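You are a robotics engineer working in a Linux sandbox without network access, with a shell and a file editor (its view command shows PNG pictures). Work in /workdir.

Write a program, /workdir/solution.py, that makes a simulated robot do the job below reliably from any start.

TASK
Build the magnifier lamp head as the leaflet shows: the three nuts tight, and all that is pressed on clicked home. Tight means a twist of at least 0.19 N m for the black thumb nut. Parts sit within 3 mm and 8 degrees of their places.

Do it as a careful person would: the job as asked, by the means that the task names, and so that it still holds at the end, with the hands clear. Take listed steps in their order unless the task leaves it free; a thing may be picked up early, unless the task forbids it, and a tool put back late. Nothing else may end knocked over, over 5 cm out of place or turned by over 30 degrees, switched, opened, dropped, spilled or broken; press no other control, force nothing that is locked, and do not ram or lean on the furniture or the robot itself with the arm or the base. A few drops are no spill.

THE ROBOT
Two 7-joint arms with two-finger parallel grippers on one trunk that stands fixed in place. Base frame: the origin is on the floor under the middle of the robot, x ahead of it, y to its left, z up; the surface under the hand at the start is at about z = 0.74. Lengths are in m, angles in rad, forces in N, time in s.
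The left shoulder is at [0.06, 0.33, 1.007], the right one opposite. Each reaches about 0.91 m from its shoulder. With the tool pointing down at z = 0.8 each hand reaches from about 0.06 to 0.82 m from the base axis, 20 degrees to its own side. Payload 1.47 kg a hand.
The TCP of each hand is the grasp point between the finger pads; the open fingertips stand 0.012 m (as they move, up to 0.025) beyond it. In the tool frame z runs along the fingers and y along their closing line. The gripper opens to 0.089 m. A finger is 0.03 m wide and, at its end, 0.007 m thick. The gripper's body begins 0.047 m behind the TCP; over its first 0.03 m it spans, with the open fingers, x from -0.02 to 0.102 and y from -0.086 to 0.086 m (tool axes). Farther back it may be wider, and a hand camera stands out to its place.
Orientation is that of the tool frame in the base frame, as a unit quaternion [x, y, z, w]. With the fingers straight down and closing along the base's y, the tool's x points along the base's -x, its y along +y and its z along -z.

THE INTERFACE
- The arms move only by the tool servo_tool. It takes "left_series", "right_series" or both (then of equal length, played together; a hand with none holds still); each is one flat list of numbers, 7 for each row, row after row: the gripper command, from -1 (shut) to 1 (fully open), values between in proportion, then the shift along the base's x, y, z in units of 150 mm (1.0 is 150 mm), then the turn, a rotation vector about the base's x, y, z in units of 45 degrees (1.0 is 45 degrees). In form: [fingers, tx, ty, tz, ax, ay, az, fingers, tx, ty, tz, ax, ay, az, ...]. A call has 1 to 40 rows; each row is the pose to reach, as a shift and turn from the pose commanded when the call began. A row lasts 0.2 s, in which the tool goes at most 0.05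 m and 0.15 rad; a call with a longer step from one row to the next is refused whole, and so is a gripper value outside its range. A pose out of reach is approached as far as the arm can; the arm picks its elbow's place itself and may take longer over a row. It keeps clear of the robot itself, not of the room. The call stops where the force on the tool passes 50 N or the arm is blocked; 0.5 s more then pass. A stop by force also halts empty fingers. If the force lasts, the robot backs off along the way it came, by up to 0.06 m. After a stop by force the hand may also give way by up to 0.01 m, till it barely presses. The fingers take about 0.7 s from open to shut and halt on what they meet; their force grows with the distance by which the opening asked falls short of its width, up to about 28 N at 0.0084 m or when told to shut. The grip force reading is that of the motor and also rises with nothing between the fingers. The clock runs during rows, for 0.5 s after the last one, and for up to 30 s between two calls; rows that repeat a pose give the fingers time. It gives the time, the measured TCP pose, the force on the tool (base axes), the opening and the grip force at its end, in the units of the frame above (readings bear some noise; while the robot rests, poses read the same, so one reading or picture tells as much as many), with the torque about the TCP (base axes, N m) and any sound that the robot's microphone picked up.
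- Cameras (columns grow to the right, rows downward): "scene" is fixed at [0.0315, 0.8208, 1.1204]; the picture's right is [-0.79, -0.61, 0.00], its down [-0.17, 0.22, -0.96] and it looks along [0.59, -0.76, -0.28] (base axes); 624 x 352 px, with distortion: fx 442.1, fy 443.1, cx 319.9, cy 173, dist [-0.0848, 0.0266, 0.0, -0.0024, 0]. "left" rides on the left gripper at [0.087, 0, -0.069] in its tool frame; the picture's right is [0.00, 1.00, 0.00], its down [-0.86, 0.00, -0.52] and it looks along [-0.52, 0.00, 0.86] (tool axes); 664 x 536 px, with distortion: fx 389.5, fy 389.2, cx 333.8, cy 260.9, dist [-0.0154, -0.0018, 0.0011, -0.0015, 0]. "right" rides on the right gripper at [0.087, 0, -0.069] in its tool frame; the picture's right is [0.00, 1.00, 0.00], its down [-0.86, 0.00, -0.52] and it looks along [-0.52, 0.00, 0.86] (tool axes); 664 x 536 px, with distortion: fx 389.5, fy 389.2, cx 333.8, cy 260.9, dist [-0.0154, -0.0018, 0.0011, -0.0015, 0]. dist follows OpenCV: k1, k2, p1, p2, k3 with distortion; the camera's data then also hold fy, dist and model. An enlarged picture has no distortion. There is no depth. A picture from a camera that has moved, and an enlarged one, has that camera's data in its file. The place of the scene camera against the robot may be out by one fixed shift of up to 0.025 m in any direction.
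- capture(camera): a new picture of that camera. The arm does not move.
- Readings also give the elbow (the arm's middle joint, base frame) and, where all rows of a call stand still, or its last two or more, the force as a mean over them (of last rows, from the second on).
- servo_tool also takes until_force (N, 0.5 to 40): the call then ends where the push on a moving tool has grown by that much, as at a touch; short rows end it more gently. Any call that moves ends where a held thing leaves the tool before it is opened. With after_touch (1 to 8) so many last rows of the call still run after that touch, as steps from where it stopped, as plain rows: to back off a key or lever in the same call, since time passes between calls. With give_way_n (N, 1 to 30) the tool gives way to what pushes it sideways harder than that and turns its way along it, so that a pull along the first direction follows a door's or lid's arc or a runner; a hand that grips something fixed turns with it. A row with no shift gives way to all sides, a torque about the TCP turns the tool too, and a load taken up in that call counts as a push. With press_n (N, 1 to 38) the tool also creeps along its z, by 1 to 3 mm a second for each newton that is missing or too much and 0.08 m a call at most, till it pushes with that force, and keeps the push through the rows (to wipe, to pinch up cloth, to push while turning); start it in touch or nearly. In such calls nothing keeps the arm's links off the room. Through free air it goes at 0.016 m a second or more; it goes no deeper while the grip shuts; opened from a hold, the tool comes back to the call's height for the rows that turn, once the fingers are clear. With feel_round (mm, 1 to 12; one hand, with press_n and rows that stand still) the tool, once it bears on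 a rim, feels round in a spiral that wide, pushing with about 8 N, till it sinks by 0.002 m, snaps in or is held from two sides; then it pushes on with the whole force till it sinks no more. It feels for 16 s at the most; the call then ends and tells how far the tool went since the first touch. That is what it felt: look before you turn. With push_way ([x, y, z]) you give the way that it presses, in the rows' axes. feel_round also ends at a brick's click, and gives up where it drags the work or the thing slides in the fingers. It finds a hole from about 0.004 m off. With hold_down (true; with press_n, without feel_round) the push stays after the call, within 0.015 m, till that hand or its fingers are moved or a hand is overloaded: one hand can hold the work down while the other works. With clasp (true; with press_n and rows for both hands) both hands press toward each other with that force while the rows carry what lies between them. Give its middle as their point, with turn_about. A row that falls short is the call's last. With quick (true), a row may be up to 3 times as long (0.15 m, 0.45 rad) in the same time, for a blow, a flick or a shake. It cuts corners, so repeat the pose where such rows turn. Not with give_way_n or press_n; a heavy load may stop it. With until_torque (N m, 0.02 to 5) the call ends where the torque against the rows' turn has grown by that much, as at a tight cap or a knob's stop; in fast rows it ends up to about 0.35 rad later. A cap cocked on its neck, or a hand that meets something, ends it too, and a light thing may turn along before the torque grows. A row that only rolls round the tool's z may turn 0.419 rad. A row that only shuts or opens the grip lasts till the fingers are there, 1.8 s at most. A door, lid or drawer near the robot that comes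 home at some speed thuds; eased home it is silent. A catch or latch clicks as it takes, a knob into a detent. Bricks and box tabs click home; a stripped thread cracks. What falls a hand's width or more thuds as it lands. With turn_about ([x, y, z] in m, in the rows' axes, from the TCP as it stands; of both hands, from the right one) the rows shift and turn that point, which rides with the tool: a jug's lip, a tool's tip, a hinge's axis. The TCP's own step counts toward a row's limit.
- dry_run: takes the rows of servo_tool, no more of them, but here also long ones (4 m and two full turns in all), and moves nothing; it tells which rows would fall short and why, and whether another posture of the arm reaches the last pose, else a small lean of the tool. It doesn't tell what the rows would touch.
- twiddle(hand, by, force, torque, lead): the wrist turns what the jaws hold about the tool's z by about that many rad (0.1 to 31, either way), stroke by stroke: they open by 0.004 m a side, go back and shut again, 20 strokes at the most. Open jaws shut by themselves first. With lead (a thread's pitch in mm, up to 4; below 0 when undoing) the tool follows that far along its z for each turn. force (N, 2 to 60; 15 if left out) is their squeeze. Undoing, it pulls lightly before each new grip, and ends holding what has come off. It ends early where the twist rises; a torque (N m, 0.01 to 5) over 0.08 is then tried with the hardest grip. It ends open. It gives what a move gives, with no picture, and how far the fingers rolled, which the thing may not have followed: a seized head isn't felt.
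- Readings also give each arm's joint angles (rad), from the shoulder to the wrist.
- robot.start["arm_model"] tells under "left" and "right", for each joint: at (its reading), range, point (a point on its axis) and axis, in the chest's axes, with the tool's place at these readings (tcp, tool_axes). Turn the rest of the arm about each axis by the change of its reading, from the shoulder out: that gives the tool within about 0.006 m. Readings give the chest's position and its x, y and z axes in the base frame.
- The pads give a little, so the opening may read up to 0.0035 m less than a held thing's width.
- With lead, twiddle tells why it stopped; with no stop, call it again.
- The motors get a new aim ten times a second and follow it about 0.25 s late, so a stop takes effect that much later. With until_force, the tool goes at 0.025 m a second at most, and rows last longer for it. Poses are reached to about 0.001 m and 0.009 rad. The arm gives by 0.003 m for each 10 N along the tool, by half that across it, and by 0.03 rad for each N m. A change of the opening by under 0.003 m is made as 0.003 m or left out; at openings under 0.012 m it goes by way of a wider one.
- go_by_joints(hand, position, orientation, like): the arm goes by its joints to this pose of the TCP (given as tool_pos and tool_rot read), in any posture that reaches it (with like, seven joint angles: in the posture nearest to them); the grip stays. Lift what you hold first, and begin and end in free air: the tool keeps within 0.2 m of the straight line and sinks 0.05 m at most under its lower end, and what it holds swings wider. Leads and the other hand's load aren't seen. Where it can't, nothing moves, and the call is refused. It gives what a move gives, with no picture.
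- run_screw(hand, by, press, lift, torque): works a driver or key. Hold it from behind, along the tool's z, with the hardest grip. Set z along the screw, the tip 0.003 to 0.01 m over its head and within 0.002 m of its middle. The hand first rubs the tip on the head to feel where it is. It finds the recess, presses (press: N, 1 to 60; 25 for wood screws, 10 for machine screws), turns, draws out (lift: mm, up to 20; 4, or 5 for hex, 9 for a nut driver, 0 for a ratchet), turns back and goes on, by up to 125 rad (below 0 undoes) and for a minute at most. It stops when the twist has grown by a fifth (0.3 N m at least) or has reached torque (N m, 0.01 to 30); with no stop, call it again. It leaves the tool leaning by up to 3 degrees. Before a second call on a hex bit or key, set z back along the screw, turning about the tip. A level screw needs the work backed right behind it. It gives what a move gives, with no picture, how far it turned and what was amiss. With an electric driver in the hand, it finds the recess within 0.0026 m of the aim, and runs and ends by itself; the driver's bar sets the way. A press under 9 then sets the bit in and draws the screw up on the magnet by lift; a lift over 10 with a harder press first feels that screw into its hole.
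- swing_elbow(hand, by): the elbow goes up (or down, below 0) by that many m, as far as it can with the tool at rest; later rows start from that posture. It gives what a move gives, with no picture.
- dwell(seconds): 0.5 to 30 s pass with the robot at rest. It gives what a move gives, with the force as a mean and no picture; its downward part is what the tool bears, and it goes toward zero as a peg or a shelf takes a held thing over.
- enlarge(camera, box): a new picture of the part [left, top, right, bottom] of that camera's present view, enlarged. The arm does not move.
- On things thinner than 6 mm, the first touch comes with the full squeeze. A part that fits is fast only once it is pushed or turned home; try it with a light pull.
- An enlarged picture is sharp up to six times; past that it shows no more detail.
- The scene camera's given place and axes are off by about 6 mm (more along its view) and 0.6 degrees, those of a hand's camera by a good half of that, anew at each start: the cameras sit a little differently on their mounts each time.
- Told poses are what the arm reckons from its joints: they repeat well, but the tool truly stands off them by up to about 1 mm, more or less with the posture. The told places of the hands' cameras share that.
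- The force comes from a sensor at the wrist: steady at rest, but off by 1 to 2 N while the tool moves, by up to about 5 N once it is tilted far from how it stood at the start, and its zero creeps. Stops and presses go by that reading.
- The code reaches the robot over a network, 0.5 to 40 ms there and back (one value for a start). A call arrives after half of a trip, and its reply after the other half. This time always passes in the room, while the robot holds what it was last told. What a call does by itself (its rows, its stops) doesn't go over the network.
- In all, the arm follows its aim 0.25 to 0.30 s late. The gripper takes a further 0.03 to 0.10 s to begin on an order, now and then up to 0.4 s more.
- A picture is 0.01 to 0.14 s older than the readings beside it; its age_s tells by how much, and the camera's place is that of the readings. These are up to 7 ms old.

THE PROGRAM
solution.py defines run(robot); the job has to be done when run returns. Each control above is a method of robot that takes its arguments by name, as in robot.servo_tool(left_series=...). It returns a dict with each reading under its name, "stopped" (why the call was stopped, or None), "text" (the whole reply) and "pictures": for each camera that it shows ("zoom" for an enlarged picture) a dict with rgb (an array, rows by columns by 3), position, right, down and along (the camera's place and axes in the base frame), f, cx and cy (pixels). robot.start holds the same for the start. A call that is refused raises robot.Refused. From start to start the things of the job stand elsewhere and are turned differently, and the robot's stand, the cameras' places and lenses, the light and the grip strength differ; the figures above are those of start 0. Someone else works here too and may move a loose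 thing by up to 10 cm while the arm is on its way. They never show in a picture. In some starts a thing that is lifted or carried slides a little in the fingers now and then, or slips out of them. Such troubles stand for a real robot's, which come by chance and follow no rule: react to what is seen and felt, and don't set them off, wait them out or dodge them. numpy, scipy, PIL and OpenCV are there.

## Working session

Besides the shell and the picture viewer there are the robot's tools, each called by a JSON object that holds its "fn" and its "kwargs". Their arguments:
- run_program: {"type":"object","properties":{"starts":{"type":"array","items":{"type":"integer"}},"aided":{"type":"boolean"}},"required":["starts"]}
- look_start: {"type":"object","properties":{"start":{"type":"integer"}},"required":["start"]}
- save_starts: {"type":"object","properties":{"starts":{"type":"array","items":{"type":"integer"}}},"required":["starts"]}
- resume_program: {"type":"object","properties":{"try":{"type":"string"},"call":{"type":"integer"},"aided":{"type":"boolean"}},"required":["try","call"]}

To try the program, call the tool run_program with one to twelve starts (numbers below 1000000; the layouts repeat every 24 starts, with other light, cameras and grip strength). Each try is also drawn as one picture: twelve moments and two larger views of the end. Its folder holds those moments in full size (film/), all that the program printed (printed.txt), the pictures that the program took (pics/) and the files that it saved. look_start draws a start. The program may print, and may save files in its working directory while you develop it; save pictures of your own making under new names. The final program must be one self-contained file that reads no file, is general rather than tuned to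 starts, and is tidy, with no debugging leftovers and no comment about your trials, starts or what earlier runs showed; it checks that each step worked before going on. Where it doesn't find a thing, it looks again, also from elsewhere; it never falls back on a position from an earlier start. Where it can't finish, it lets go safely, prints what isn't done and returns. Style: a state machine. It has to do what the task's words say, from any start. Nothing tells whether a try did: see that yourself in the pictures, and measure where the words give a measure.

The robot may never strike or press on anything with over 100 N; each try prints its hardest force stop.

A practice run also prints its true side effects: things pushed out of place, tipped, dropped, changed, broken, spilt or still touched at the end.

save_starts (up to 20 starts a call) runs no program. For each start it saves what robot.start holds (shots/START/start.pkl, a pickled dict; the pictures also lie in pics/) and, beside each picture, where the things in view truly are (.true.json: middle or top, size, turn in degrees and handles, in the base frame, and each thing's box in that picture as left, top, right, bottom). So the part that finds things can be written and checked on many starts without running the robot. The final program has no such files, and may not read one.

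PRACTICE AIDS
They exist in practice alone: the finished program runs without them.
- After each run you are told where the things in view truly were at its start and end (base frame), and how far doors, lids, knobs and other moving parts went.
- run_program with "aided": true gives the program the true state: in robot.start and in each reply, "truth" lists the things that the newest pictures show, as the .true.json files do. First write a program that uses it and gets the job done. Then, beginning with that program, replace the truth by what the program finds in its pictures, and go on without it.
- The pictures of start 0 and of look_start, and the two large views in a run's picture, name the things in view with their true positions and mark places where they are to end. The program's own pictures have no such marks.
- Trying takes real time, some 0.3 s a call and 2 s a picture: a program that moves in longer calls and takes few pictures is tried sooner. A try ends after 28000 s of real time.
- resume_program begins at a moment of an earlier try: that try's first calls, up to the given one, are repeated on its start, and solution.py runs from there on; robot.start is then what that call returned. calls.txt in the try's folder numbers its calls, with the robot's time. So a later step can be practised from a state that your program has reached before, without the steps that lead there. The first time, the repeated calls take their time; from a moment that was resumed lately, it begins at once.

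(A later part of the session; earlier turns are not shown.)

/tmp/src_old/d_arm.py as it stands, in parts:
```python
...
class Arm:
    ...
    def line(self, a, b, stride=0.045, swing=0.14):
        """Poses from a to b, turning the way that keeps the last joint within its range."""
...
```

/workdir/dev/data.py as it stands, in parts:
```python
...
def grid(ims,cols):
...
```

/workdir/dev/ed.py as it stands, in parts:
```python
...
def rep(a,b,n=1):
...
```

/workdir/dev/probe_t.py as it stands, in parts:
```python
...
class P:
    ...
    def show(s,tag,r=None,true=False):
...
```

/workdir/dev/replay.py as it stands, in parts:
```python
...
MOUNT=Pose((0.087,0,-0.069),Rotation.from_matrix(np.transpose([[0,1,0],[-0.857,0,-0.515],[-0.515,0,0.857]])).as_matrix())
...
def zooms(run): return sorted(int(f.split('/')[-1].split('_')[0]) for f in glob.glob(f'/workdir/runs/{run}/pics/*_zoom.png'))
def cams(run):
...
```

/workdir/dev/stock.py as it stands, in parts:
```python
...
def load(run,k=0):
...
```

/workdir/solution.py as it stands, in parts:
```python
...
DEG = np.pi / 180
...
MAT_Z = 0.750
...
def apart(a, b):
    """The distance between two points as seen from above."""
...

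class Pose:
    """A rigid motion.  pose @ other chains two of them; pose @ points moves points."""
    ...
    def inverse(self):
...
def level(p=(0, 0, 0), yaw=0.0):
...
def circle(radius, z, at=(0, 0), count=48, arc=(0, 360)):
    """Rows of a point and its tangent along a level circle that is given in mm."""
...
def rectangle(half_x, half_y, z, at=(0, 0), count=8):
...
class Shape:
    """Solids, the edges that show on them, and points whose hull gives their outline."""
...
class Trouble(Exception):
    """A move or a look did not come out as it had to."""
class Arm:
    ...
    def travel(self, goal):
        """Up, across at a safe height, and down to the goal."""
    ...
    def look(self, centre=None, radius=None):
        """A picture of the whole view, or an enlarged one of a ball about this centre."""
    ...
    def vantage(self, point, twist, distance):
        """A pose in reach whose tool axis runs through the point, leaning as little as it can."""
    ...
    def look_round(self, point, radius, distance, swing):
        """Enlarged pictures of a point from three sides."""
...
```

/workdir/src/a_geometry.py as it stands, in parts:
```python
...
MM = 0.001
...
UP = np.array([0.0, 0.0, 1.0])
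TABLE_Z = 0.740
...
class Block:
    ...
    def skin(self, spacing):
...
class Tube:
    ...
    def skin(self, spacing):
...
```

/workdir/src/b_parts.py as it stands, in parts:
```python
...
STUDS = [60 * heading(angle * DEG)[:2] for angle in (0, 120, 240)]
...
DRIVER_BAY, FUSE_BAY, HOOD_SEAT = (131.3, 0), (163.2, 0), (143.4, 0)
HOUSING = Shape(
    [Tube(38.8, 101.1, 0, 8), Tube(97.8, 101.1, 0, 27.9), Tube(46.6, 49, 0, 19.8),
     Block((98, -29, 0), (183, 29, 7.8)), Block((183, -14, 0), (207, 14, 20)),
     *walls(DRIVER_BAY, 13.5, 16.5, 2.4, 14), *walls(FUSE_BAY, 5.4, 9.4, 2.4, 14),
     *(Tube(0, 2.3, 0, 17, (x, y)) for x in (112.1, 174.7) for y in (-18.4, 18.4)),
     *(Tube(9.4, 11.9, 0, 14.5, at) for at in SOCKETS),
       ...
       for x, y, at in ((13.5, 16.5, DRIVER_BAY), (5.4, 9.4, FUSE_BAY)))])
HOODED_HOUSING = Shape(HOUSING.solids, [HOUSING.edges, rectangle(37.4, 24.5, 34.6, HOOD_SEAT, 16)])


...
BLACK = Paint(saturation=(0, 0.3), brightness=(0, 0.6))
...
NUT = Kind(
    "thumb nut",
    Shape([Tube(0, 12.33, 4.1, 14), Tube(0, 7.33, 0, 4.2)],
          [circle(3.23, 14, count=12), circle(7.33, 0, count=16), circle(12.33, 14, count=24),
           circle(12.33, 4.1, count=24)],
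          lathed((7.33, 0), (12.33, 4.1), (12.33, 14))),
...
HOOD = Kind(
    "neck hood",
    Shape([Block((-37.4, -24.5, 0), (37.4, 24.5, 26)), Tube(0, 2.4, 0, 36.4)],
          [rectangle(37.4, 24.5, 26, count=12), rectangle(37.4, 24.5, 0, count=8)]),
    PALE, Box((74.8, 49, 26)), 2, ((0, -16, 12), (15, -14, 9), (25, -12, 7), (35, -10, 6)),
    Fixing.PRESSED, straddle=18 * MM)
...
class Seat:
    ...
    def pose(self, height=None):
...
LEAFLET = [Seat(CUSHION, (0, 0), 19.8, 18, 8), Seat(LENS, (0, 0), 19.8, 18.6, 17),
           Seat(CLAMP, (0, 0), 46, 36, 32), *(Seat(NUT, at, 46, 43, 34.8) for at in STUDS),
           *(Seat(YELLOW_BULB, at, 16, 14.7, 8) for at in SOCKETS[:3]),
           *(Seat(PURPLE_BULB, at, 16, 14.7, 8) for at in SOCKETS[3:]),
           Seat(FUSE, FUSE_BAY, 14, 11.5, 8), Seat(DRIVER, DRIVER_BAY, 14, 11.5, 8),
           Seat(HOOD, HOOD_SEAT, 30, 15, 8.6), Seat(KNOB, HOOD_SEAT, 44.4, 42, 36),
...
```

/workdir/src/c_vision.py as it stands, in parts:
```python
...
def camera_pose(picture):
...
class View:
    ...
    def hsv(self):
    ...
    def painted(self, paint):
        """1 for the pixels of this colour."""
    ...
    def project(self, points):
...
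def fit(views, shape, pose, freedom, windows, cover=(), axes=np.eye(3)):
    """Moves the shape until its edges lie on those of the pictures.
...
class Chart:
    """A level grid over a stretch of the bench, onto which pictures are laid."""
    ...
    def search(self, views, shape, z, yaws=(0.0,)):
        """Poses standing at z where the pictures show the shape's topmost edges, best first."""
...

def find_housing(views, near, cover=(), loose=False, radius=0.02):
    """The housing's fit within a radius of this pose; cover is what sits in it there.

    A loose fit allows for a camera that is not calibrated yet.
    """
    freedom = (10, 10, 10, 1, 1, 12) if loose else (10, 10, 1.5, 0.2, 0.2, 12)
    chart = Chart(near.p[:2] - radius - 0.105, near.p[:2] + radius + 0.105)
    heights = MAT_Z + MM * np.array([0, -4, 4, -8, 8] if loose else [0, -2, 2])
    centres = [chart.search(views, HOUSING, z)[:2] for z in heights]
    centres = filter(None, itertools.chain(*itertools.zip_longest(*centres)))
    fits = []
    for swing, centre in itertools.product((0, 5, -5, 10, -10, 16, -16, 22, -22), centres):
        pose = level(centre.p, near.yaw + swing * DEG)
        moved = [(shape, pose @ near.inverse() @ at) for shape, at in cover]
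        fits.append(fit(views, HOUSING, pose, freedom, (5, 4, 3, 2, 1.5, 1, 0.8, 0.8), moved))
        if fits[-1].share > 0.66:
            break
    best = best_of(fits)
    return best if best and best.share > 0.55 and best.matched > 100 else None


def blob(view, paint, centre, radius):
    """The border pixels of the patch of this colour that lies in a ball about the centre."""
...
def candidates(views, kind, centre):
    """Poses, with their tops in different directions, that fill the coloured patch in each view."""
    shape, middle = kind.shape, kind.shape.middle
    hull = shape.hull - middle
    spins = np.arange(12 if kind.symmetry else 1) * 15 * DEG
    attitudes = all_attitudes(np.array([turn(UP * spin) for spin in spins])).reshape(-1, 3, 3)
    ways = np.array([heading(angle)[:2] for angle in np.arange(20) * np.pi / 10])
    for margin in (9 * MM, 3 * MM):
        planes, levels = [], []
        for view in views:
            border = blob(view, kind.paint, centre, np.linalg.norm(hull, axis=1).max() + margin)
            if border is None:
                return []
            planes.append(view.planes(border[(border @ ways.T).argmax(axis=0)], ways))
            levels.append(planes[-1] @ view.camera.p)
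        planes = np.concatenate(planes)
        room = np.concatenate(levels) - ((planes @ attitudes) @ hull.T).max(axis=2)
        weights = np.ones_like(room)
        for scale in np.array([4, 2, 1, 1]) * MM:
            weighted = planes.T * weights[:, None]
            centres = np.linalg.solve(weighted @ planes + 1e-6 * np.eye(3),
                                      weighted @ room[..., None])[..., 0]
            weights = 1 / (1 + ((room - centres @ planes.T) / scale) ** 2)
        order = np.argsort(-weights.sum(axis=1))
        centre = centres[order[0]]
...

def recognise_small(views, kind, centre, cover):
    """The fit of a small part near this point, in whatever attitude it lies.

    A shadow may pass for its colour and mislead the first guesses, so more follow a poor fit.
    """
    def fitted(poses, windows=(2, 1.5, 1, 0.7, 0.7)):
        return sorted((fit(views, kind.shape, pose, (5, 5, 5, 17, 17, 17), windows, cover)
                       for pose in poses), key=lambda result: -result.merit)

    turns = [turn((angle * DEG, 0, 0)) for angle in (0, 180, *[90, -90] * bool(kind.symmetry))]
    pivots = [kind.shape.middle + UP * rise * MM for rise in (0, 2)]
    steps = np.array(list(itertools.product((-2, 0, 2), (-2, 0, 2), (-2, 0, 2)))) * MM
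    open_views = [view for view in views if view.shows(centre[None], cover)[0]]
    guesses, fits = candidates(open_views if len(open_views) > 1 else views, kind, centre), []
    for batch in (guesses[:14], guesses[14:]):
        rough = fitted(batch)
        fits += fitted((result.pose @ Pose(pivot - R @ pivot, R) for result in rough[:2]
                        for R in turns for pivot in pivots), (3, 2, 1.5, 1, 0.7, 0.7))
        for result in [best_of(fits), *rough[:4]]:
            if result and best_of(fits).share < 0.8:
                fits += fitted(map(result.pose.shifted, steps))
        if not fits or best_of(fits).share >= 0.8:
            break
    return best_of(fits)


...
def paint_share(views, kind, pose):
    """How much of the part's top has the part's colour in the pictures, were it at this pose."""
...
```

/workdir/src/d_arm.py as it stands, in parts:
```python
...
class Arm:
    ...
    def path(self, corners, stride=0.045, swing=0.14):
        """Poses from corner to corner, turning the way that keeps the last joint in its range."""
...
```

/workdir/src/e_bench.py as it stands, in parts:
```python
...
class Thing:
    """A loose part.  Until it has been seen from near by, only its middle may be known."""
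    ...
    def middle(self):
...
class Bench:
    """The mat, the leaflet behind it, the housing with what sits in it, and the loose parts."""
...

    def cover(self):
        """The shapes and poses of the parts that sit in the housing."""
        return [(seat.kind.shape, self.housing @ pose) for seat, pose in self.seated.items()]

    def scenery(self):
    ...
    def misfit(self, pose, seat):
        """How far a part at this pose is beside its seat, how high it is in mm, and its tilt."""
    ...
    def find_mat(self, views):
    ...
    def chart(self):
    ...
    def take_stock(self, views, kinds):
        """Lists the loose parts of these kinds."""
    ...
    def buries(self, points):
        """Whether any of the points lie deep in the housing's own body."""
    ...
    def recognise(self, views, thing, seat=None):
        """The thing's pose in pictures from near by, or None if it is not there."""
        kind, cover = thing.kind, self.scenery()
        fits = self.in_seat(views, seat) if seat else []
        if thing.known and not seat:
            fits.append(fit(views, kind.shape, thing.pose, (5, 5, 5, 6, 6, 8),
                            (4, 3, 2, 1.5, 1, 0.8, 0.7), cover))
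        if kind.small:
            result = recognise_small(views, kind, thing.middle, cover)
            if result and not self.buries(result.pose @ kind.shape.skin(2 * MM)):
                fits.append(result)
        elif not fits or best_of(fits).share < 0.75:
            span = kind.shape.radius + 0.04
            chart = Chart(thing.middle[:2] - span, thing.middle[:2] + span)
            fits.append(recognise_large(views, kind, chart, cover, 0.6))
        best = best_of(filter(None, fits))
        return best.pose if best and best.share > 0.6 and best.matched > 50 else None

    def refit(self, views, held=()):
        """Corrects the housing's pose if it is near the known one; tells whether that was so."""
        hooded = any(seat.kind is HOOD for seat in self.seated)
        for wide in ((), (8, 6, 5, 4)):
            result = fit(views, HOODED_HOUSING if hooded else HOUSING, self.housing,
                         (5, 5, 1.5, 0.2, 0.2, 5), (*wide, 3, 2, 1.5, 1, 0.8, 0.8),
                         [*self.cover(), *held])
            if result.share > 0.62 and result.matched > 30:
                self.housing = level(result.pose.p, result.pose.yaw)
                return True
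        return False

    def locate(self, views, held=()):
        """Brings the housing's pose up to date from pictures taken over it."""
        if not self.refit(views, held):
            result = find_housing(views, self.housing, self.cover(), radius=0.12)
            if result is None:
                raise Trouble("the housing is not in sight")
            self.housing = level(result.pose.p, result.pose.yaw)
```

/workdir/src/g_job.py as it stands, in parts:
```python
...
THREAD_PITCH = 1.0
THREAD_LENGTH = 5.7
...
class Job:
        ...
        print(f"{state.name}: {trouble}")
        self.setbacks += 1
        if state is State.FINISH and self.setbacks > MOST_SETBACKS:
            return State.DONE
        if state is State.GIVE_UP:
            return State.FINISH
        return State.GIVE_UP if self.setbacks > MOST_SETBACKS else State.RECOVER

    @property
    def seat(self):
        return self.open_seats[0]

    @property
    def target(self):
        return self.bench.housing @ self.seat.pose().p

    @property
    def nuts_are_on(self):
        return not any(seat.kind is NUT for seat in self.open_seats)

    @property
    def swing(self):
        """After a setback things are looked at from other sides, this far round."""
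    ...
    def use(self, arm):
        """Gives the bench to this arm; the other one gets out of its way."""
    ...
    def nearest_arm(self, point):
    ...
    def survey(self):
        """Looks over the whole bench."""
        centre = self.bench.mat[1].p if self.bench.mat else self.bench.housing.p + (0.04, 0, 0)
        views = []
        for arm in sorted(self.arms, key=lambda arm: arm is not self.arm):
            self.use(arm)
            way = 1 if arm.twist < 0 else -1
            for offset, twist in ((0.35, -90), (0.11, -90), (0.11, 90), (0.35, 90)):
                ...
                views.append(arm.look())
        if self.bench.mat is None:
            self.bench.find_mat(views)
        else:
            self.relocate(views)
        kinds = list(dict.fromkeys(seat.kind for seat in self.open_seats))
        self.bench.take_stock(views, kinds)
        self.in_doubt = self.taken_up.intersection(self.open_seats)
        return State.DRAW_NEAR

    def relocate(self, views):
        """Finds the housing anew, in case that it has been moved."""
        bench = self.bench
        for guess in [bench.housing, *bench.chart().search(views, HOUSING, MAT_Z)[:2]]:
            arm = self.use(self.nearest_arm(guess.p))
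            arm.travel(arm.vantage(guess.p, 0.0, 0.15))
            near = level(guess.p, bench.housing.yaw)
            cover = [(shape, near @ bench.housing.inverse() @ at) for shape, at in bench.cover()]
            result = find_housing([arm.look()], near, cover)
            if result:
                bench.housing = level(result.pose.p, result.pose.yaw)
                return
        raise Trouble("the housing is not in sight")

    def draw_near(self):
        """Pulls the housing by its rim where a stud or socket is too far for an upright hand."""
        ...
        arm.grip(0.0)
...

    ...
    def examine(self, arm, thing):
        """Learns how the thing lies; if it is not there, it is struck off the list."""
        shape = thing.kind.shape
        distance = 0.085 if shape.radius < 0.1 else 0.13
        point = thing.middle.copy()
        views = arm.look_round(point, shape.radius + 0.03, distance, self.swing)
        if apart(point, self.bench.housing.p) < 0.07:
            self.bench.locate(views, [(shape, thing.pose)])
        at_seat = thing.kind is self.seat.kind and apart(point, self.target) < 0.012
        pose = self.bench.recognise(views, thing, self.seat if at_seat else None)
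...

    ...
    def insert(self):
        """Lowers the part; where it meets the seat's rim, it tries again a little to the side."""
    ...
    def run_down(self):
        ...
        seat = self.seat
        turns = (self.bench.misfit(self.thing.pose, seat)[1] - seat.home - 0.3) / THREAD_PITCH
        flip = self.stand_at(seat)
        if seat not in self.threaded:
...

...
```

```bash
cd /workdir; cp -r src src_bak_0100; cat dev/ed.py; python3 - <<'EOF'
def sub(f,old,new):
    s=open('src/'+f).read(); assert s.count(old)==1,(f,old,s.count(old)); open('src/'+f,'w').write(s.replace(old,new))
sub('b_parts.py','''HOODED_HOUSING = Shape(HOUSING.solids, [HOUSING.edges, rectangle(37.4, 24.5, 34.6, HOOD_SEAT, 16)])
''','''HOODED_HOUSING = Shape(  # with the tops of the hood and the nuts, which the diffuser leaves in view
    HOUSING.solids,
    [HOUSING.edges, rectangle(37.4, 24.5, 34.6, HOOD_SEAT, 16),
     *(circle(r, 48.6, at, count) for at in STUDS for r, count in ((12.33, 48), (3.23, 12)))])
''')
sub('b_parts.py','''    @property
    def stacked(self):''','''    @property
    def wide(self):
        return self.shape.radius > 0.1

    @property
    def stacked(self):''')
sub('c_vision.py','''def find_housing(views, near, cover=(), loose=False, radius=0.02):''','''def find_housing(views, near, cover=(), loose=False, radius=0.02, shape=HOUSING):''')
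sub('c_vision.py','''        moved = [(shape, pose @ near.inverse() @ at) for shape, at in cover]
        fits.append(fit(views, HOUSING, pose,''','''        moved = [(part, pose @ near.inverse() @ at) for part, at in cover]
        fits.append(fit(views, shape, pose,''')
sub('c_vision.py','''    """Poses, with their tops in different directions, that fill the coloured patch in each view."""
''','''    """Poses, with their tops in different directions, that fill the coloured patches in the views.

    A gleam may take the colour away in some of the views; then the others have to do.
    """
''')
sub('c_vision.py','''            if border is None:
                return []
            planes.append(view.planes(border[(border @ ways.T).argmax(axis=0)], ways))
            levels.append(planes[-1] @ view.camera.p)
        planes = np.concatenate(planes)
''','''            if border is not None:
                planes.append(view.planes(border[(border @ ways.T).argmax(axis=0)], ways))
                levels.append(planes[-1] @ view.camera.p)
        if not planes:
            return []
        planes = np.concatenate(planes)
''')
sub('e_bench.py','''    def cover(self):
''','''    @property
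    def shape(self):
        """The shape by which the housing is found in pictures."""
        return HOODED_HOUSING if any(seat.kind is HOOD for seat in self.seated) else HOUSING

    def cover(self):
''')
sub('e_bench.py','''        return best.pose if best and best.share > 0.6 and best.matched > 50 else None
''','''        enough = 0.5 if kind.wide else 0.6
        return best.pose if best and best.share > enough and best.matched > 50 else None
''')
s=open('src/e_bench.py').read(); i=s.index('    def refit(')
open('src/e_bench.py','w').write(s[:i]+'''    def refit(self, views, held=()):
        """Corrects the housing's pose if it is near the known one; tells whether that was so."""
        for wide in ((), (8, 6, 5, 4)):
            result = fit(views, self.shape, self.housing, (5, 5, 1.5, 0.2, 0.2, 5),
                         (*wide, 3, 2, 1.5, 1, 0.8, 0.8), [*self.cover(), *held])
            if result.share > 0.62 and result.matched > 30:
                self.housing = level(result.pose.p, result.pose.yaw)
                return True
        return False

    def seek(self, views, place, radius):
        """Seeks the housing within a radius of a place; tells whether it is there."""
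        near = level(place, self.housing.yaw)
        cover = [(seat.kind.shape, near @ pose) for seat, pose in self.seated.items()]
        result = find_housing(views, near, cover, radius=radius, shape=self.shape)
        if result:
            self.housing = level(result.pose.p, result.pose.yaw)
        return result is not None

    def locate(self, views, held=()):
        """Brings the housing's pose up to date from pictures taken over it."""
        if not (self.refit(views, held) or self.seek(views, self.housing.p, 0.12)):
            raise Trouble("the housing is not in sight")
''')
sub('g_job.py','''        if self.bench.mat is None:
            self.bench.find_mat(views)
''','''        self.in_doubt = self.taken_up.intersection(self.open_seats)
        if self.bench.mat is None:
            self.bench.find_mat(views)
''')
sub('g_job.py','''        self.bench.take_stock(views, kinds)
        self.in_doubt = self.taken_up.intersection(self.open_seats)
''','''        self.bench.take_stock(views, kinds)
''')
s=open('src/g_job.py').read(); i=s.index('    def relocate('); j=s.index('    def draw_near(')
open('src/g_job.py','w').write(s[:i]+'''    def relocate(self, views):
        """Finds the housing anew, for it may have been moved; a loose part may lie in its seat."""
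        bench = self.bench
        loose = [(seat.kind.shape, bench.housing @ seat.pose()) for seat in self.in_doubt]
        for guess in [bench.housing, *bench.chart().search(views, HOUSING, MAT_Z)[:2]]:
            arm = self.use(self.nearest_arm(guess.p))
            arm.travel(arm.vantage(guess.p, self.swing, 0.15))
            view = arm.look()
            if bench.seek([view], guess.p, 0.02) or bench.refit([view], loose):
                return
        raise Trouble("the housing is not in sight")

'''+s[j:])
sub('g_job.py','''        shape = thing.kind.shape
        distance = 0.085 if shape.radius < 0.1 else 0.13
        point = thing.middle.copy()
        views = arm.look_round(point, shape.radius + 0.03, distance, self.swing)
        if apart(point, self.bench.housing.p) < 0.07:
            self.bench.locate(views, [(shape, thing.pose)])
''','''        shape, point = thing.kind.shape, thing.middle.copy()
        distance = 0.13 if thing.kind.wide else 0.085
        views = arm.look_round(point, shape.radius + 0.03, distance, self.swing)
        cover = [(shape, thing.pose)]
        if apart(point, self.bench.housing.p) < 0.07 and not self.bench.refit(views, cover):
            self.bench.locate([arm.look()], cover)
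''')
sub('g_job.py','''        turns = (self.bench.misfit(self.thing.pose, seat)[1] - seat.home - 0.3) / THREAD_PITCH
''','''        proud = min(self.bench.misfit(self.thing.pose, seat)[1] - seat.home, THREAD_LENGTH)
        turns = (proud - 0.3) / THREAD_PITCH
''')
EOF
dev/build.sh final; awk 'length>100' solution.py
cat > /tmp/r6.py <<'EOF'
exec(open('/workdir/dev/replay.py').read())
import re
np.set_printoptions(precision=1)
def gleam(v,p,k=1.0):
    # brighten the nut's top as a gleam does
    m=np.zeros(v.rgb.shape[:2],np.uint8); q=v.project(p@circle(12.3,14)[:,:3]); cv2.fillConvexPoly(m,cv2.convexHull((q*16).astype(np.int32)),255,cv2.LINE_AA,4)
    q=v.project(p@circle(3.2,14)[:,:3]); cv2.fillConvexPoly(m,cv2.convexHull((q*16).astype(np.int32)),0,cv2.LINE_AA,4)
    ref=np.percentile(v.rgb.max(2),60); top=np.median(v.rgb.max(2)[m>200]); x=np.linspace(-1,1,m.shape[1])[None]-(q[:,0].mean()/m.shape[1]*2-1)
    add=(ref*(k+0.5*x)-top).clip(0)
    v.rgb=np.clip(v.rgb+(m/255*add)[...,None],0,255).astype(np.uint8)
res={k:[] for k in ('plain','one','half','two')}
for f in sorted(glob.glob('/workdir/runs/04[23]*/log.txt'))[::2]:
    run=f.split('/')[-2]; V=views(run)
    for m in re.findall(r'recognise thumb nut \[(\d+), (\d+), (\d+)\] \(array\(\[(.*?)\]\), ([\d.]+), .*?was \[(.*?)\]',open(f).read())[:3]:
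        ns=list(map(int,m[:3])); at=np.array(m[3].split(','),float)/1e3; was=np.array(m[5].split(),float)/1e3
        if at[2]>0.77 or float(m[4])>5: continue
        p=Pose(at-NUT.shape.middle); line=[]
        for name,g in (('plain',[]),('one',[0.72]),('half',[0.6]),('two',[0.72,0.72])):
            vs=[V[n] for n in ns]
            for v,k in zip(vs[ns[0]%2:],g): gleam(v,p,k)
            t=time.time(); r=recognise_small(vs,NUT,was,[])
            ok=bool(r and r.share>0.6 and np.linalg.norm(r.pose@NUT.shape.middle-at)<1e-3 and r.pose.tilt<5*DEG); res[name].append(ok)
            line.append(f"{name} {'ok' if ok else 'BAD'} {r and round(r.share,2)} {time.time()-t:.0f}s")
        print(run,ns[0],*line,flush=True)
print({k:(sum(v),len(v)) for k,v in res.items()})
run='046_start67'; C=cams(run)
for i in (0,1):
    r=recognise_small([view(run,n,C[i][0]) for n in (1029,1032,1035)],NUT,np.array((0.505,0.106,0.755)),[]); print(i,r and (r.matched,r.visible,r.pose.p*1e3,r.pose.tilt/DEG))
EOF
timeout 570 python3 /tmp/r6.py
```

```text
import glob
def rep(a,b,n=1):
    hits=[f for f in glob.glob('/workdir/src/*.py') if a in open(f).read()]
    assert len(hits)==1,(len(hits),a[:80])
    s=open(hits[0]).read(); assert s.count(a)==n,(s.count(a),a[:80])
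    open(hits[0],'w').write(s.replace(a,b))
def between(a,b,new):
    hits=[f for f in glob.glob('/workdir/src/*.py') if a in open(f).read()]
    assert len(hits)==1,(len(hits),a[:80])
    s=open(hits[0]).read(); assert s.count(a)==1,a
    i=s.index(a); j=s.index(b,i+1) if b else len(s)
    open(hits[0],'w').write(s[:i]+new+s[j:])
2659 solution.py
042_start26 59 plain ok 0.96 0s one ok 0.96 0s half ok 0.95 0s two ok 0.96 0s
042_start26 62 plain ok 0.85 0s one ok 0.89 0s half ok 0.9 0s two ok 0.94 0s
042_start28 60 plain ok 0.86 0s one ok 0.91 0s half ok 0.89 0s two ok 0.9 0s
042_start28 63 plain ok 0.96 0s one ok 0.94 0s half ok 0.96 0s two ok 0.94 0s
042_start30 66 plain ok 0.98 0s one ok 0.98 0s half ok 0.98 0s two ok 0.98 0s
042_start32 65 plain ok 0.96 0s one ok 0.95 0s half ok 0.95 0s two ok 0.94 0s
042_start32 69 plain ok 0.98 0s one ok 0.96 0s half ok 0.98 0s two ok 0.97 0s
042_start32 72 plain ok 0.92 0s one ok 0.97 0s half ok 0.94 0s two ok 0.96 0s
042_start34 65 plain ok 0.98 0s one ok 0.96 0s half ok 0.97 0s two ok 0.96 0s
042_start34 69 plain ok 0.98 0s one ok 0.98 0s half ok 0.98 0s two ok 0.98 0s
042_start34 72 plain ok 0.98 0s one ok 0.98 0s half ok 0.97 0s two ok 0.97 0s
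042_start36 65 plain ok 0.89 0s one BAD 0.51 4s half ok 0.87 2s two BAD 0.46 4s
042_start36 69 plain ok 0.96 0s one ok 0.95 0s half ok 0.95 0s two ok 0.98 0s
043_start33 82 plain ok 0.98 0s one ok 0.97 0s half ok 0.97 0s two ok 0.96 0s
043_start33 100 plain ok 0.98 0s one ok 0.98 0s half ok 0.98 0s two ok 0.98 0s
043_start38 69 plain ok 0.98 0s one ok 0.99 0s half ok 0.99 0s two ok 0.99 0s
043_start40 65 plain ok 0.94 0s one ok 0.97 0s half ok 0.97 0s two ok 0.97 0s
043_start42 65 plain ok 0.98 0s one ok 0.98 0s half ok 0.93 0s two ok 0.98 0s
043_start42 69 plain ok 0.97 0s one ok 0.96 0s half ok 0.97 0s two ok 0.97 0s
043_start42 72 plain ok 0.96 0s one ok 0.95 0s half ok 0.95 0s two BAD 0.51 4s
043_start48 65 plain ok 0.96 0s one ok 0.96 2s half ok 0.96 0s two BAD 0.34 4s
043_start48 68 plain ok 0.95 0s one ok 0.95 0s half ok 0.96 0s two BAD 0.5 4s
043_start57 83 plain ok 0.94 0s one ok 0.94 0s half ok 0.94 0s two ok 0.97 0s
{'plain': (23, 23), 'one': (22, 23), 'half': (23, 23), 'two': (19, 23)}
0 (276, 285, array([505.4, 102.2, 750. ]), 0.0773467605500909)
1 (51, 192, array([498.4, 107.1, 768.6]), 77.31917697194376)
```

```bash
cd /workdir; cat > /tmp/r7.py <<'EOF'
exec(open('/tmp/r6.py').read().split('res={')[0])
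ims=[]
for run,n0,g in (('042_start36',65,[0.72]),('043_start42',72,[.72,.72]),('043_start48',65,[.72,.72])):
    V=views(run); t=open(f'/workdir/runs/{run}/log.txt').read()
    m=re.findall(r'recognise thumb nut \[(%d), (\d+), (\d+)\] \(array\(\[(.*?)\]\), ([\d.]+), .*?was \[(.*?)\]'%n0,t)[0]
    ns=list(map(int,m[:3])); at=np.array(m[3].split(','),float)/1e3; was=np.array(m[5].split(),float)/1e3; p=Pose(at-NUT.shape.middle)
    vs=[V[n] for n in ns]
    for v,k in zip(vs[ns[0]%2:],g): gleam(v,p,k)
    print([((c@NUT.shape.middle-at)*1e3).round() for c in candidates(vs,NUT,was)[:3]])
    for v in vs:
        im=v.rgb[...,::-1].copy(); im[v.painted(BLACK)>0,2]=160; b=blob(v,BLACK,was,0.023)
        if b is not None: cv2.polylines(im,[cv2.convexHull(b.astype(np.int32))],True,(0,255,0),2)
        ims.append(cv2.resize(im,None,fx=.7,fy=.7))
cv2.imwrite('/tmp/a.png',grid(ims,3))
EOF
python3 /tmp/r7.py
```

```text
[array([1., 2., 4.]), array([2., 2., 2.]), array([2., 2., 0.])]
[array([-3.,  0., -4.]), array([-2., -2., -3.]), array([-1., -3., -4.])]
[array([ 2.,  3., -9.]), array([  1.,   3., -10.]), array([ 0.,  1., -7.])]
```

View /tmp/a.png

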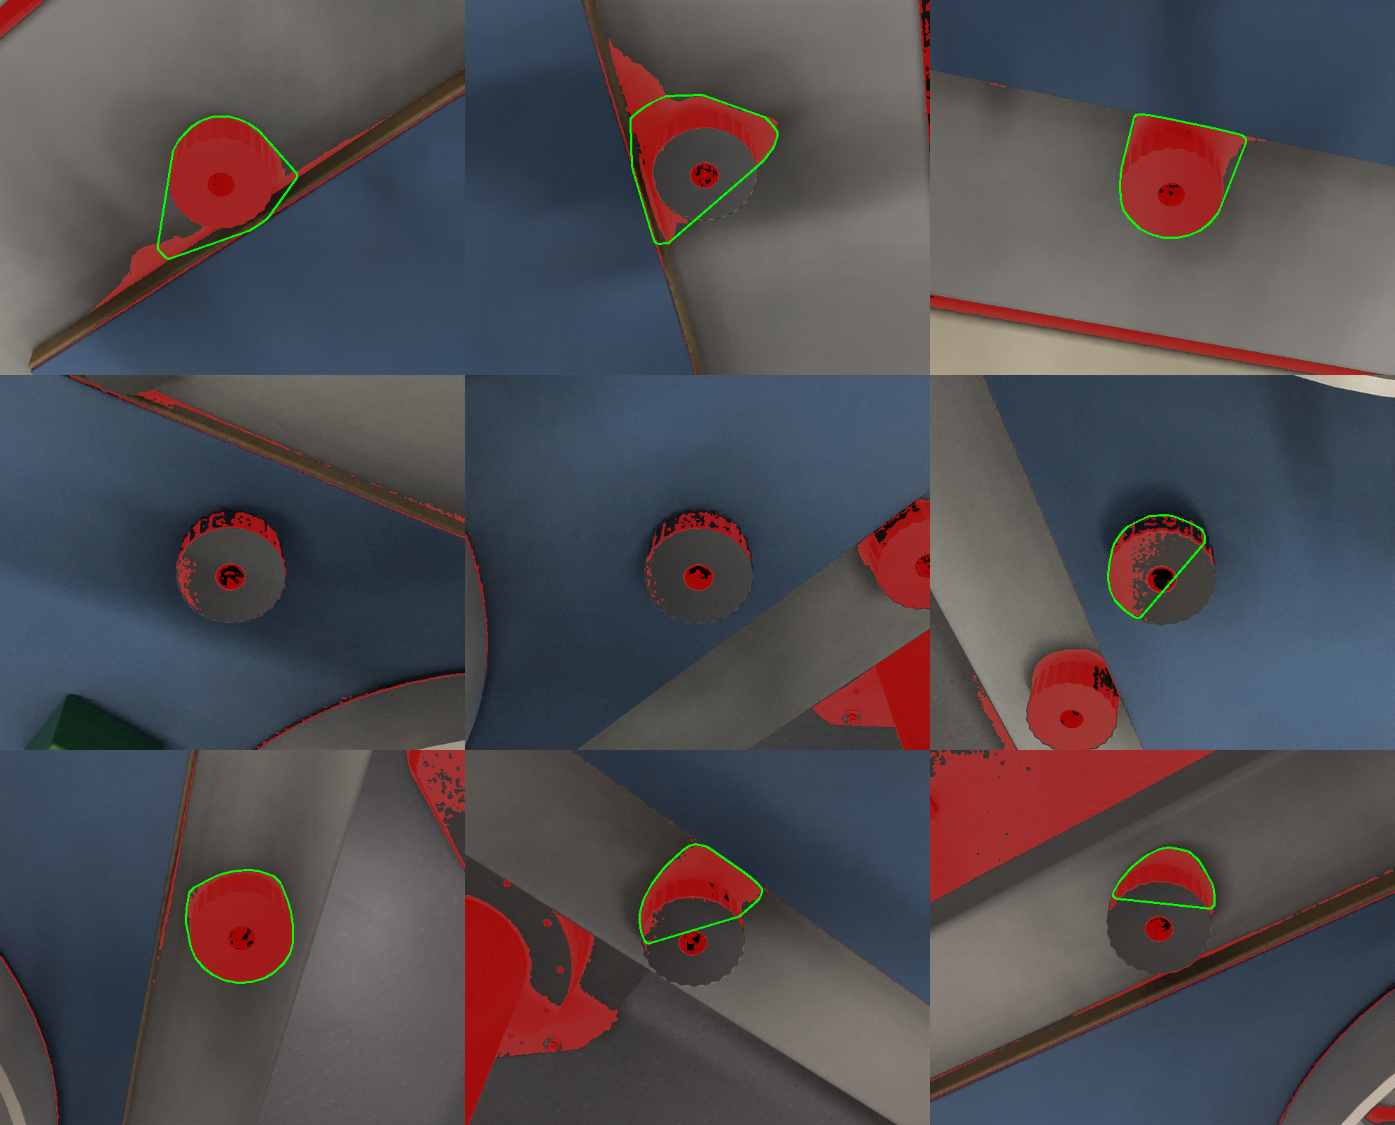

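```bash
cd /workdir; python3 - <<'EOF'
import sys; sys.path.insert(0,'dev')
from ed import *
rep('''def recognise_small(views, kind, centre, cover):
    """The fit of a small part near this point, in whatever attitude it lies.

    A shadow may pass for its colour and mislead the first guesses, so more follow a poor fit.
    """''','''def standing(views, kind, centre):
    """Poses on the mat or the table near this point, where the edges of the part's top show."""
    chart = Chart(centre[:2] - 0.035, centre[:2] + 0.035)
    return [pose for z in (MAT_Z, TABLE_Z) for pose in chart.search(views, kind.shape, z)
            if apart(pose.p, centre) < 0.012 and paint_share(views, kind, pose) > 0.1]


def recognise_small(views, kind, centre, cover):
    """The fit of a small part near this point, in whatever attitude it lies.

    A shadow may pass for its colour and mislead the first guesses, so more follow a poor fit.
    """''')
rep("for batch in (guesses[:14], guesses[14:]):","for batch in (guesses[:14], standing(views, kind, centre), guesses[14:]):")
EOF
sed -i 's/\[::2\]:/[::1]:/; s/print(run,ns\[0\],\*line,flush=True)/("BAD" in " ".join(line)) and print(run,ns[0],*line,flush=True)/' /tmp/r6.py; timeout 570 python3 /tmp/r6.py
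```

```text
043_start42 72 plain ok 0.96 0s one ok 0.95 0s half ok 0.95 0s two BAD 0.51 5s
043_start48 68 plain ok 0.95 0s one ok 0.95 0s half ok 0.96 0s two BAD 0.5 5s
{'plain': (48, 48), 'one': (48, 48), 'half': (48, 48), 'two': (46, 48)}
0 (276, 285, array([505.4, 102.2, 750. ]), 0.0773467605500909)
1 (119, 285, array([499.8, 106.9, 749.6]), 1.51642800122775)
```

```bash
cd /workdir; cat > /tmp/r8.py <<'EOF'
exec(open('/workdir/dev/replay.py').read())
np.set_printoptions(precision=0)
run=sys.argv[1]; C=cams(run); z=[n for n in zooms(run) if int(sys.argv[2])<=n<=int(sys.argv[3])]
T={n:camera_pose(json.load(open(f'/workdir/runs/{run}/pics/{n:03d}_zoom.json')))@MOUNT.inverse() for n in z}
F={n:json.load(open(f'/workdir/runs/{run}/pics/{n:03d}_zoom.json'))['f'] for n in z}
seen=[];i=0;t0=time.time()
while i<len(z)-2 and time.time()-t0<540:
    ns=z[i:i+3]
    if max(np.linalg.norm(T[n].p-T[ns[0]].p) for n in ns)<0.012 and F[ns[0]]>800:
        i+=3; pt=np.mean([T[n]@(UP*0.085) for n in ns],axis=0)
        if sum(apart(pt,q)<0.008 for q in seen)>=2: continue
        seen.append(pt); k=int(np.argmin([apart(pt,(0.06,0.33)),apart(pt,(0.06,-0.33))])); c,h=C[k]
        b=Bench(h); b.seated={s:s.pose() for s in LEAFLET[:3+int(sys.argv[4])]}
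        t=time.time(); vs=[view(run,n,c) for n in ns]; th=Thing(NUT,Pose(pt-NUT.shape.middle),False)
        r=recognise_small(vs,NUT,pt,b.scenery()); ok=r and r.share>0.6 and r.matched>50 and not b.buries(r.pose@NUT.shape.skin(2*MM))
        print(ns[0],pt*1e3,r and (round(r.share,2),r.matched),'ACCEPTED %s'%(r.pose.p*1e3) if ok else '','%.0fs'%(time.time()-t),flush=True)
    else: i+=1
EOF
python3 /tmp/r8.py 046_start67 1560 4000 2 > /tmp/o1.txt & python3 /tmp/r8.py 046_start66 900 2400 0 > /tmp/o2.txt; wait; cat /tmp/o1.txt | awk '{printf "%s | ",$0; if(NR%3==0)print ""}'; echo; cat /tmp/o2.txt | awk '{printf "%s | ",$0; if(NR%3==0)print ""}'
```

```text
1562 [477.   9. 791.] (0.56, 79)  11s | 1574 [385. 284. 757.] (0.27, 52)  11s | 1624 [475. -95. 790.] (0.45, 29)  12s | 
1634 [ 519. -148.  754.] (0.59, 103)  11s | 1647 [676. 415. 757.] None  0s | 1659 [459.  53. 757.] None  0s | 
1671 [ 465. -141.  754.] None  0s | 1682 [510. -65. 768.] (0.51, 36)  11s | 1694 [375. -98. 754.] (0.43, 82)  11s | 
1705 [ 424. -110.  754.] None  0s | 1718 [506. 105. 757.] (0.97, 277) ACCEPTED [505. 102. 750.] 1s | 1731 [ 555. -136.  754.] None  0s | 
1743 [426. -89. 768.] (0.0, 0)  12s | 1757 [384. 283. 757.] (0.23, 37)  11s | 1771 [ 592. -103.  754.] None  0s | 
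1783 [428.  -4. 767.] (0.57, 135)  12s | 1796 [677.  62. 755.] None  0s | 1809 [488. -62. 768.] (0.29, 56)  11s | 
1865 [476. -94. 794.] None  0s | 1877 [720. 416. 756.] (0.12, 23)  11s | 1890 [ 444. -127.  754.] None  0s | 
1901 [417. -96. 754.] (0.8, 4)  6s | 1914 [748. 416. 757.] (0.28, 58)  11s | 1926 [580.  38. 756.] None  0s | 
1937 [419.  21. 757.] None  0s | 1949 [594.  14. 757.] None  0s | 1961 [573. -14. 770.] (0.28, 49)  11s | 
1973 [377. -98. 754.] (0.28, 58)  11s | 1984 [ 505. -147.  754.] (0.65, 148)  12s | 1995 [ 478. -143.  754.] (0.69, 35)  10s | 
2008 [505. 103. 756.] (0.93, 266) ACCEPTED [505. 102. 750.] 1s | 2021 [483. -58. 768.] (0.35, 102)  12s | 2032 [428.   3. 767.] (0.0, 0)  13s | 
2101 [412. -83. 754.] None  0s | 2114 [650. 415. 757.] (0.46, 22)  10s | 2127 [587. -89. 767.] (0.67, 118)  13s | 
2139 [526. -68. 768.] (0.31, 50)  11s | 2202 [600. -90. 754.] None  0s | 2213 [ 528. -146.  754.] (1.0, 1)  1s | 
2225 [676. 415. 757.] None  0s | 2236 [458.  50. 757.] None  0s | 2248 [ 424. -109.  754.] None  0s | 
2259 [507. -65. 768.] (0.14, 19)  11s | 2270 [ 443. -130.  754.] None  0s | 2282 [689.  62. 756.] None  0s | 
2296 [ 559. -134.  753.] None  0s | 2307 [427. -89. 768.] (0.72, 137)  13s | 2333 [ 505. -149.  754.] (0.79, 31)  10s | 
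2344 [ 477. -145.  755.] None  0s | 2429 [581.   2. 768.] (0.55, 40)  13s | 2442 [783. 413. 756.] None  0s | 
2453 [719. 415. 756.] (0.2, 39)  11s | 2464 [747. 416. 756.] (0.21, 29)  11s | 2476 [571. -19. 771.] (0.27, 44)  11s | 
2641 [649. 415. 756.] (0.5, 24)  10s | 2654 [585. -90. 767.] (0.69, 121)  13s | 2680 [ 528. -146.  754.] None  0s | 
2857 [645.  64. 757.] None  0s | 2870 [594. -98. 753.] None  0s | 2910 [689.  63. 756.] None  0s | 
2934 [ 485. -146.  754.] None  0s | 3089 [ 500. -138.  768.] (0.56, 115)  11s | 3100 [581.   1. 768.] (0.59, 55)  12s | 
3161 [479. -57. 768.] (0.29, 20)  11s | 3278 [664. 416. 758.] (0.31, 24)  10s | 3290 [697. 415. 757.] (0.48, 23)  10s | 
3329 [ 519. -148.  754.] (0.77, 23)  10s | 3341 [ 492. -147.  754.] (0.53, 81)  10s | 3355 [465.  55. 757.] None  0s | 
3367 [ 454. -135.  754.] None  0s | 3467 [600. -91. 755.] None  0s | 3480 [ 465. -140.  753.] None  0s | 

housing 1 [606.  60. 750.] | 922 [601. -52. 755.] (0.8, 28)  5s | 981 [666.  58. 792.] None  0s | 
991 [632.  44. 770.] (0.21, 21)  10s | 1002 [692.  -2. 755.] None  0s | 1014 [571. -42. 754.] None  0s | 
1027 [529.  95. 769.] (0.62, 118)  12s | 1039 [522.  -7. 756.] (0.58, 47)  10s | 1050 [629. 226. 756.] (0.84, 239) ACCEPTED [629. 224. 750.] 1s | 
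1067 [628. 224. 758.] None  0s | 1079 [ 631. -137.  756.] (0.97, 278) ACCEPTED [ 629. -136.  751.] 1s | 1117 [512. -89. 758.] (0.91, 260) ACCEPTED [511. -89. 750.] 1s | 
1131 [511. -90. 758.] (0.39, 112)  12s | 1656 [ 657. -218.  755.] (0.84, 238) ACCEPTED [ 656. -218.  751.] 1s | 1976 [665.  58. 792.] (0.81, 232) ACCEPTED [665.  60. 785.] 1s | 
1986 [877. 297. 755.] (0.13, 24)  10s | 2038 [575. 109. 793.] (0.34, 23)  10s | 2048 [693. 205. 755.] (0.9, 257) ACCEPTED [692. 206. 750.] 1s | 
2277 [573. 110. 792.] (0.88, 252) ACCEPTED [573. 109. 786.] 1s | 2287 [555. 457. 755.] (0.31, 15)  9s | 2340 [576.   5. 792.] (0.28, 44)  10s | 
2350 [527.   8. 770.] (0.66, 124)  12s | 2361 [559. 154. 755.] None  0s | 2372 [553. 190. 756.] None  0s | 
```

```bash
cd /workdir; cat > /tmp/r9.py <<'EOF'
exec(open('/workdir/dev/replay.py').read())
np.set_printoptions(precision=2)
run='046_start66'; C=cams(run); ims=[]
print([c.balance for c,h in C])
for ns,k in (((1050,1053,1056),0),((1067,1070,1073),0),((1067,1070,1073),1)):
    vs=[view(run,n,C[k][0]) for n in ns]; was=np.array([.628,.224,.757])
    r=recognise_small(vs,NUT,was,[]); print(ns,k,r and (r.matched,r.visible))
    for v in vs:
        im=v.rgb[...,::-1].copy(); im[v.painted(BLACK)>0,2]=160; b=blob(v,BLACK,was,0.023)
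        q=v.project(np.array([.629,.231,.764])).astype(int); print(v.hsv[q[1],q[0]],np.percentile(v.hsv[...,2],60))
        if b is not None: cv2.polylines(im,[cv2.convexHull(b.astype(np.int32))],True,(0,255,0),2)
        ims.append(cv2.resize(im,None,fx=.7,fy=.7))
cv2.imwrite('/tmp/a.png',grid(ims,3))
EOF
python3 /tmp/r9.py
```

```text
[array([0.98, 1.  , 1.03]), array([1.  , 1.  , 1.01])]
(1050, 1053, 1056) 0 (239, 285)
[33.63  0.05  0.14] 0.36775205
[40.01  0.07  0.1 ] 0.36062488
[37.86  0.07  0.22] 0.3637951
(1067, 1070, 1073) 0 None
[213.5    0.39   0.38] 0.3530511
[213.05   0.41   0.28] 0.3087924
[213.49   0.4    0.37] 0.38749444
(1067, 1070, 1073) 1 None
[212.17   0.37   0.37] 0.34600908
[212.88   0.39   0.25] 0.30253854
[212.51   0.38   0.36] 0.3797443
```

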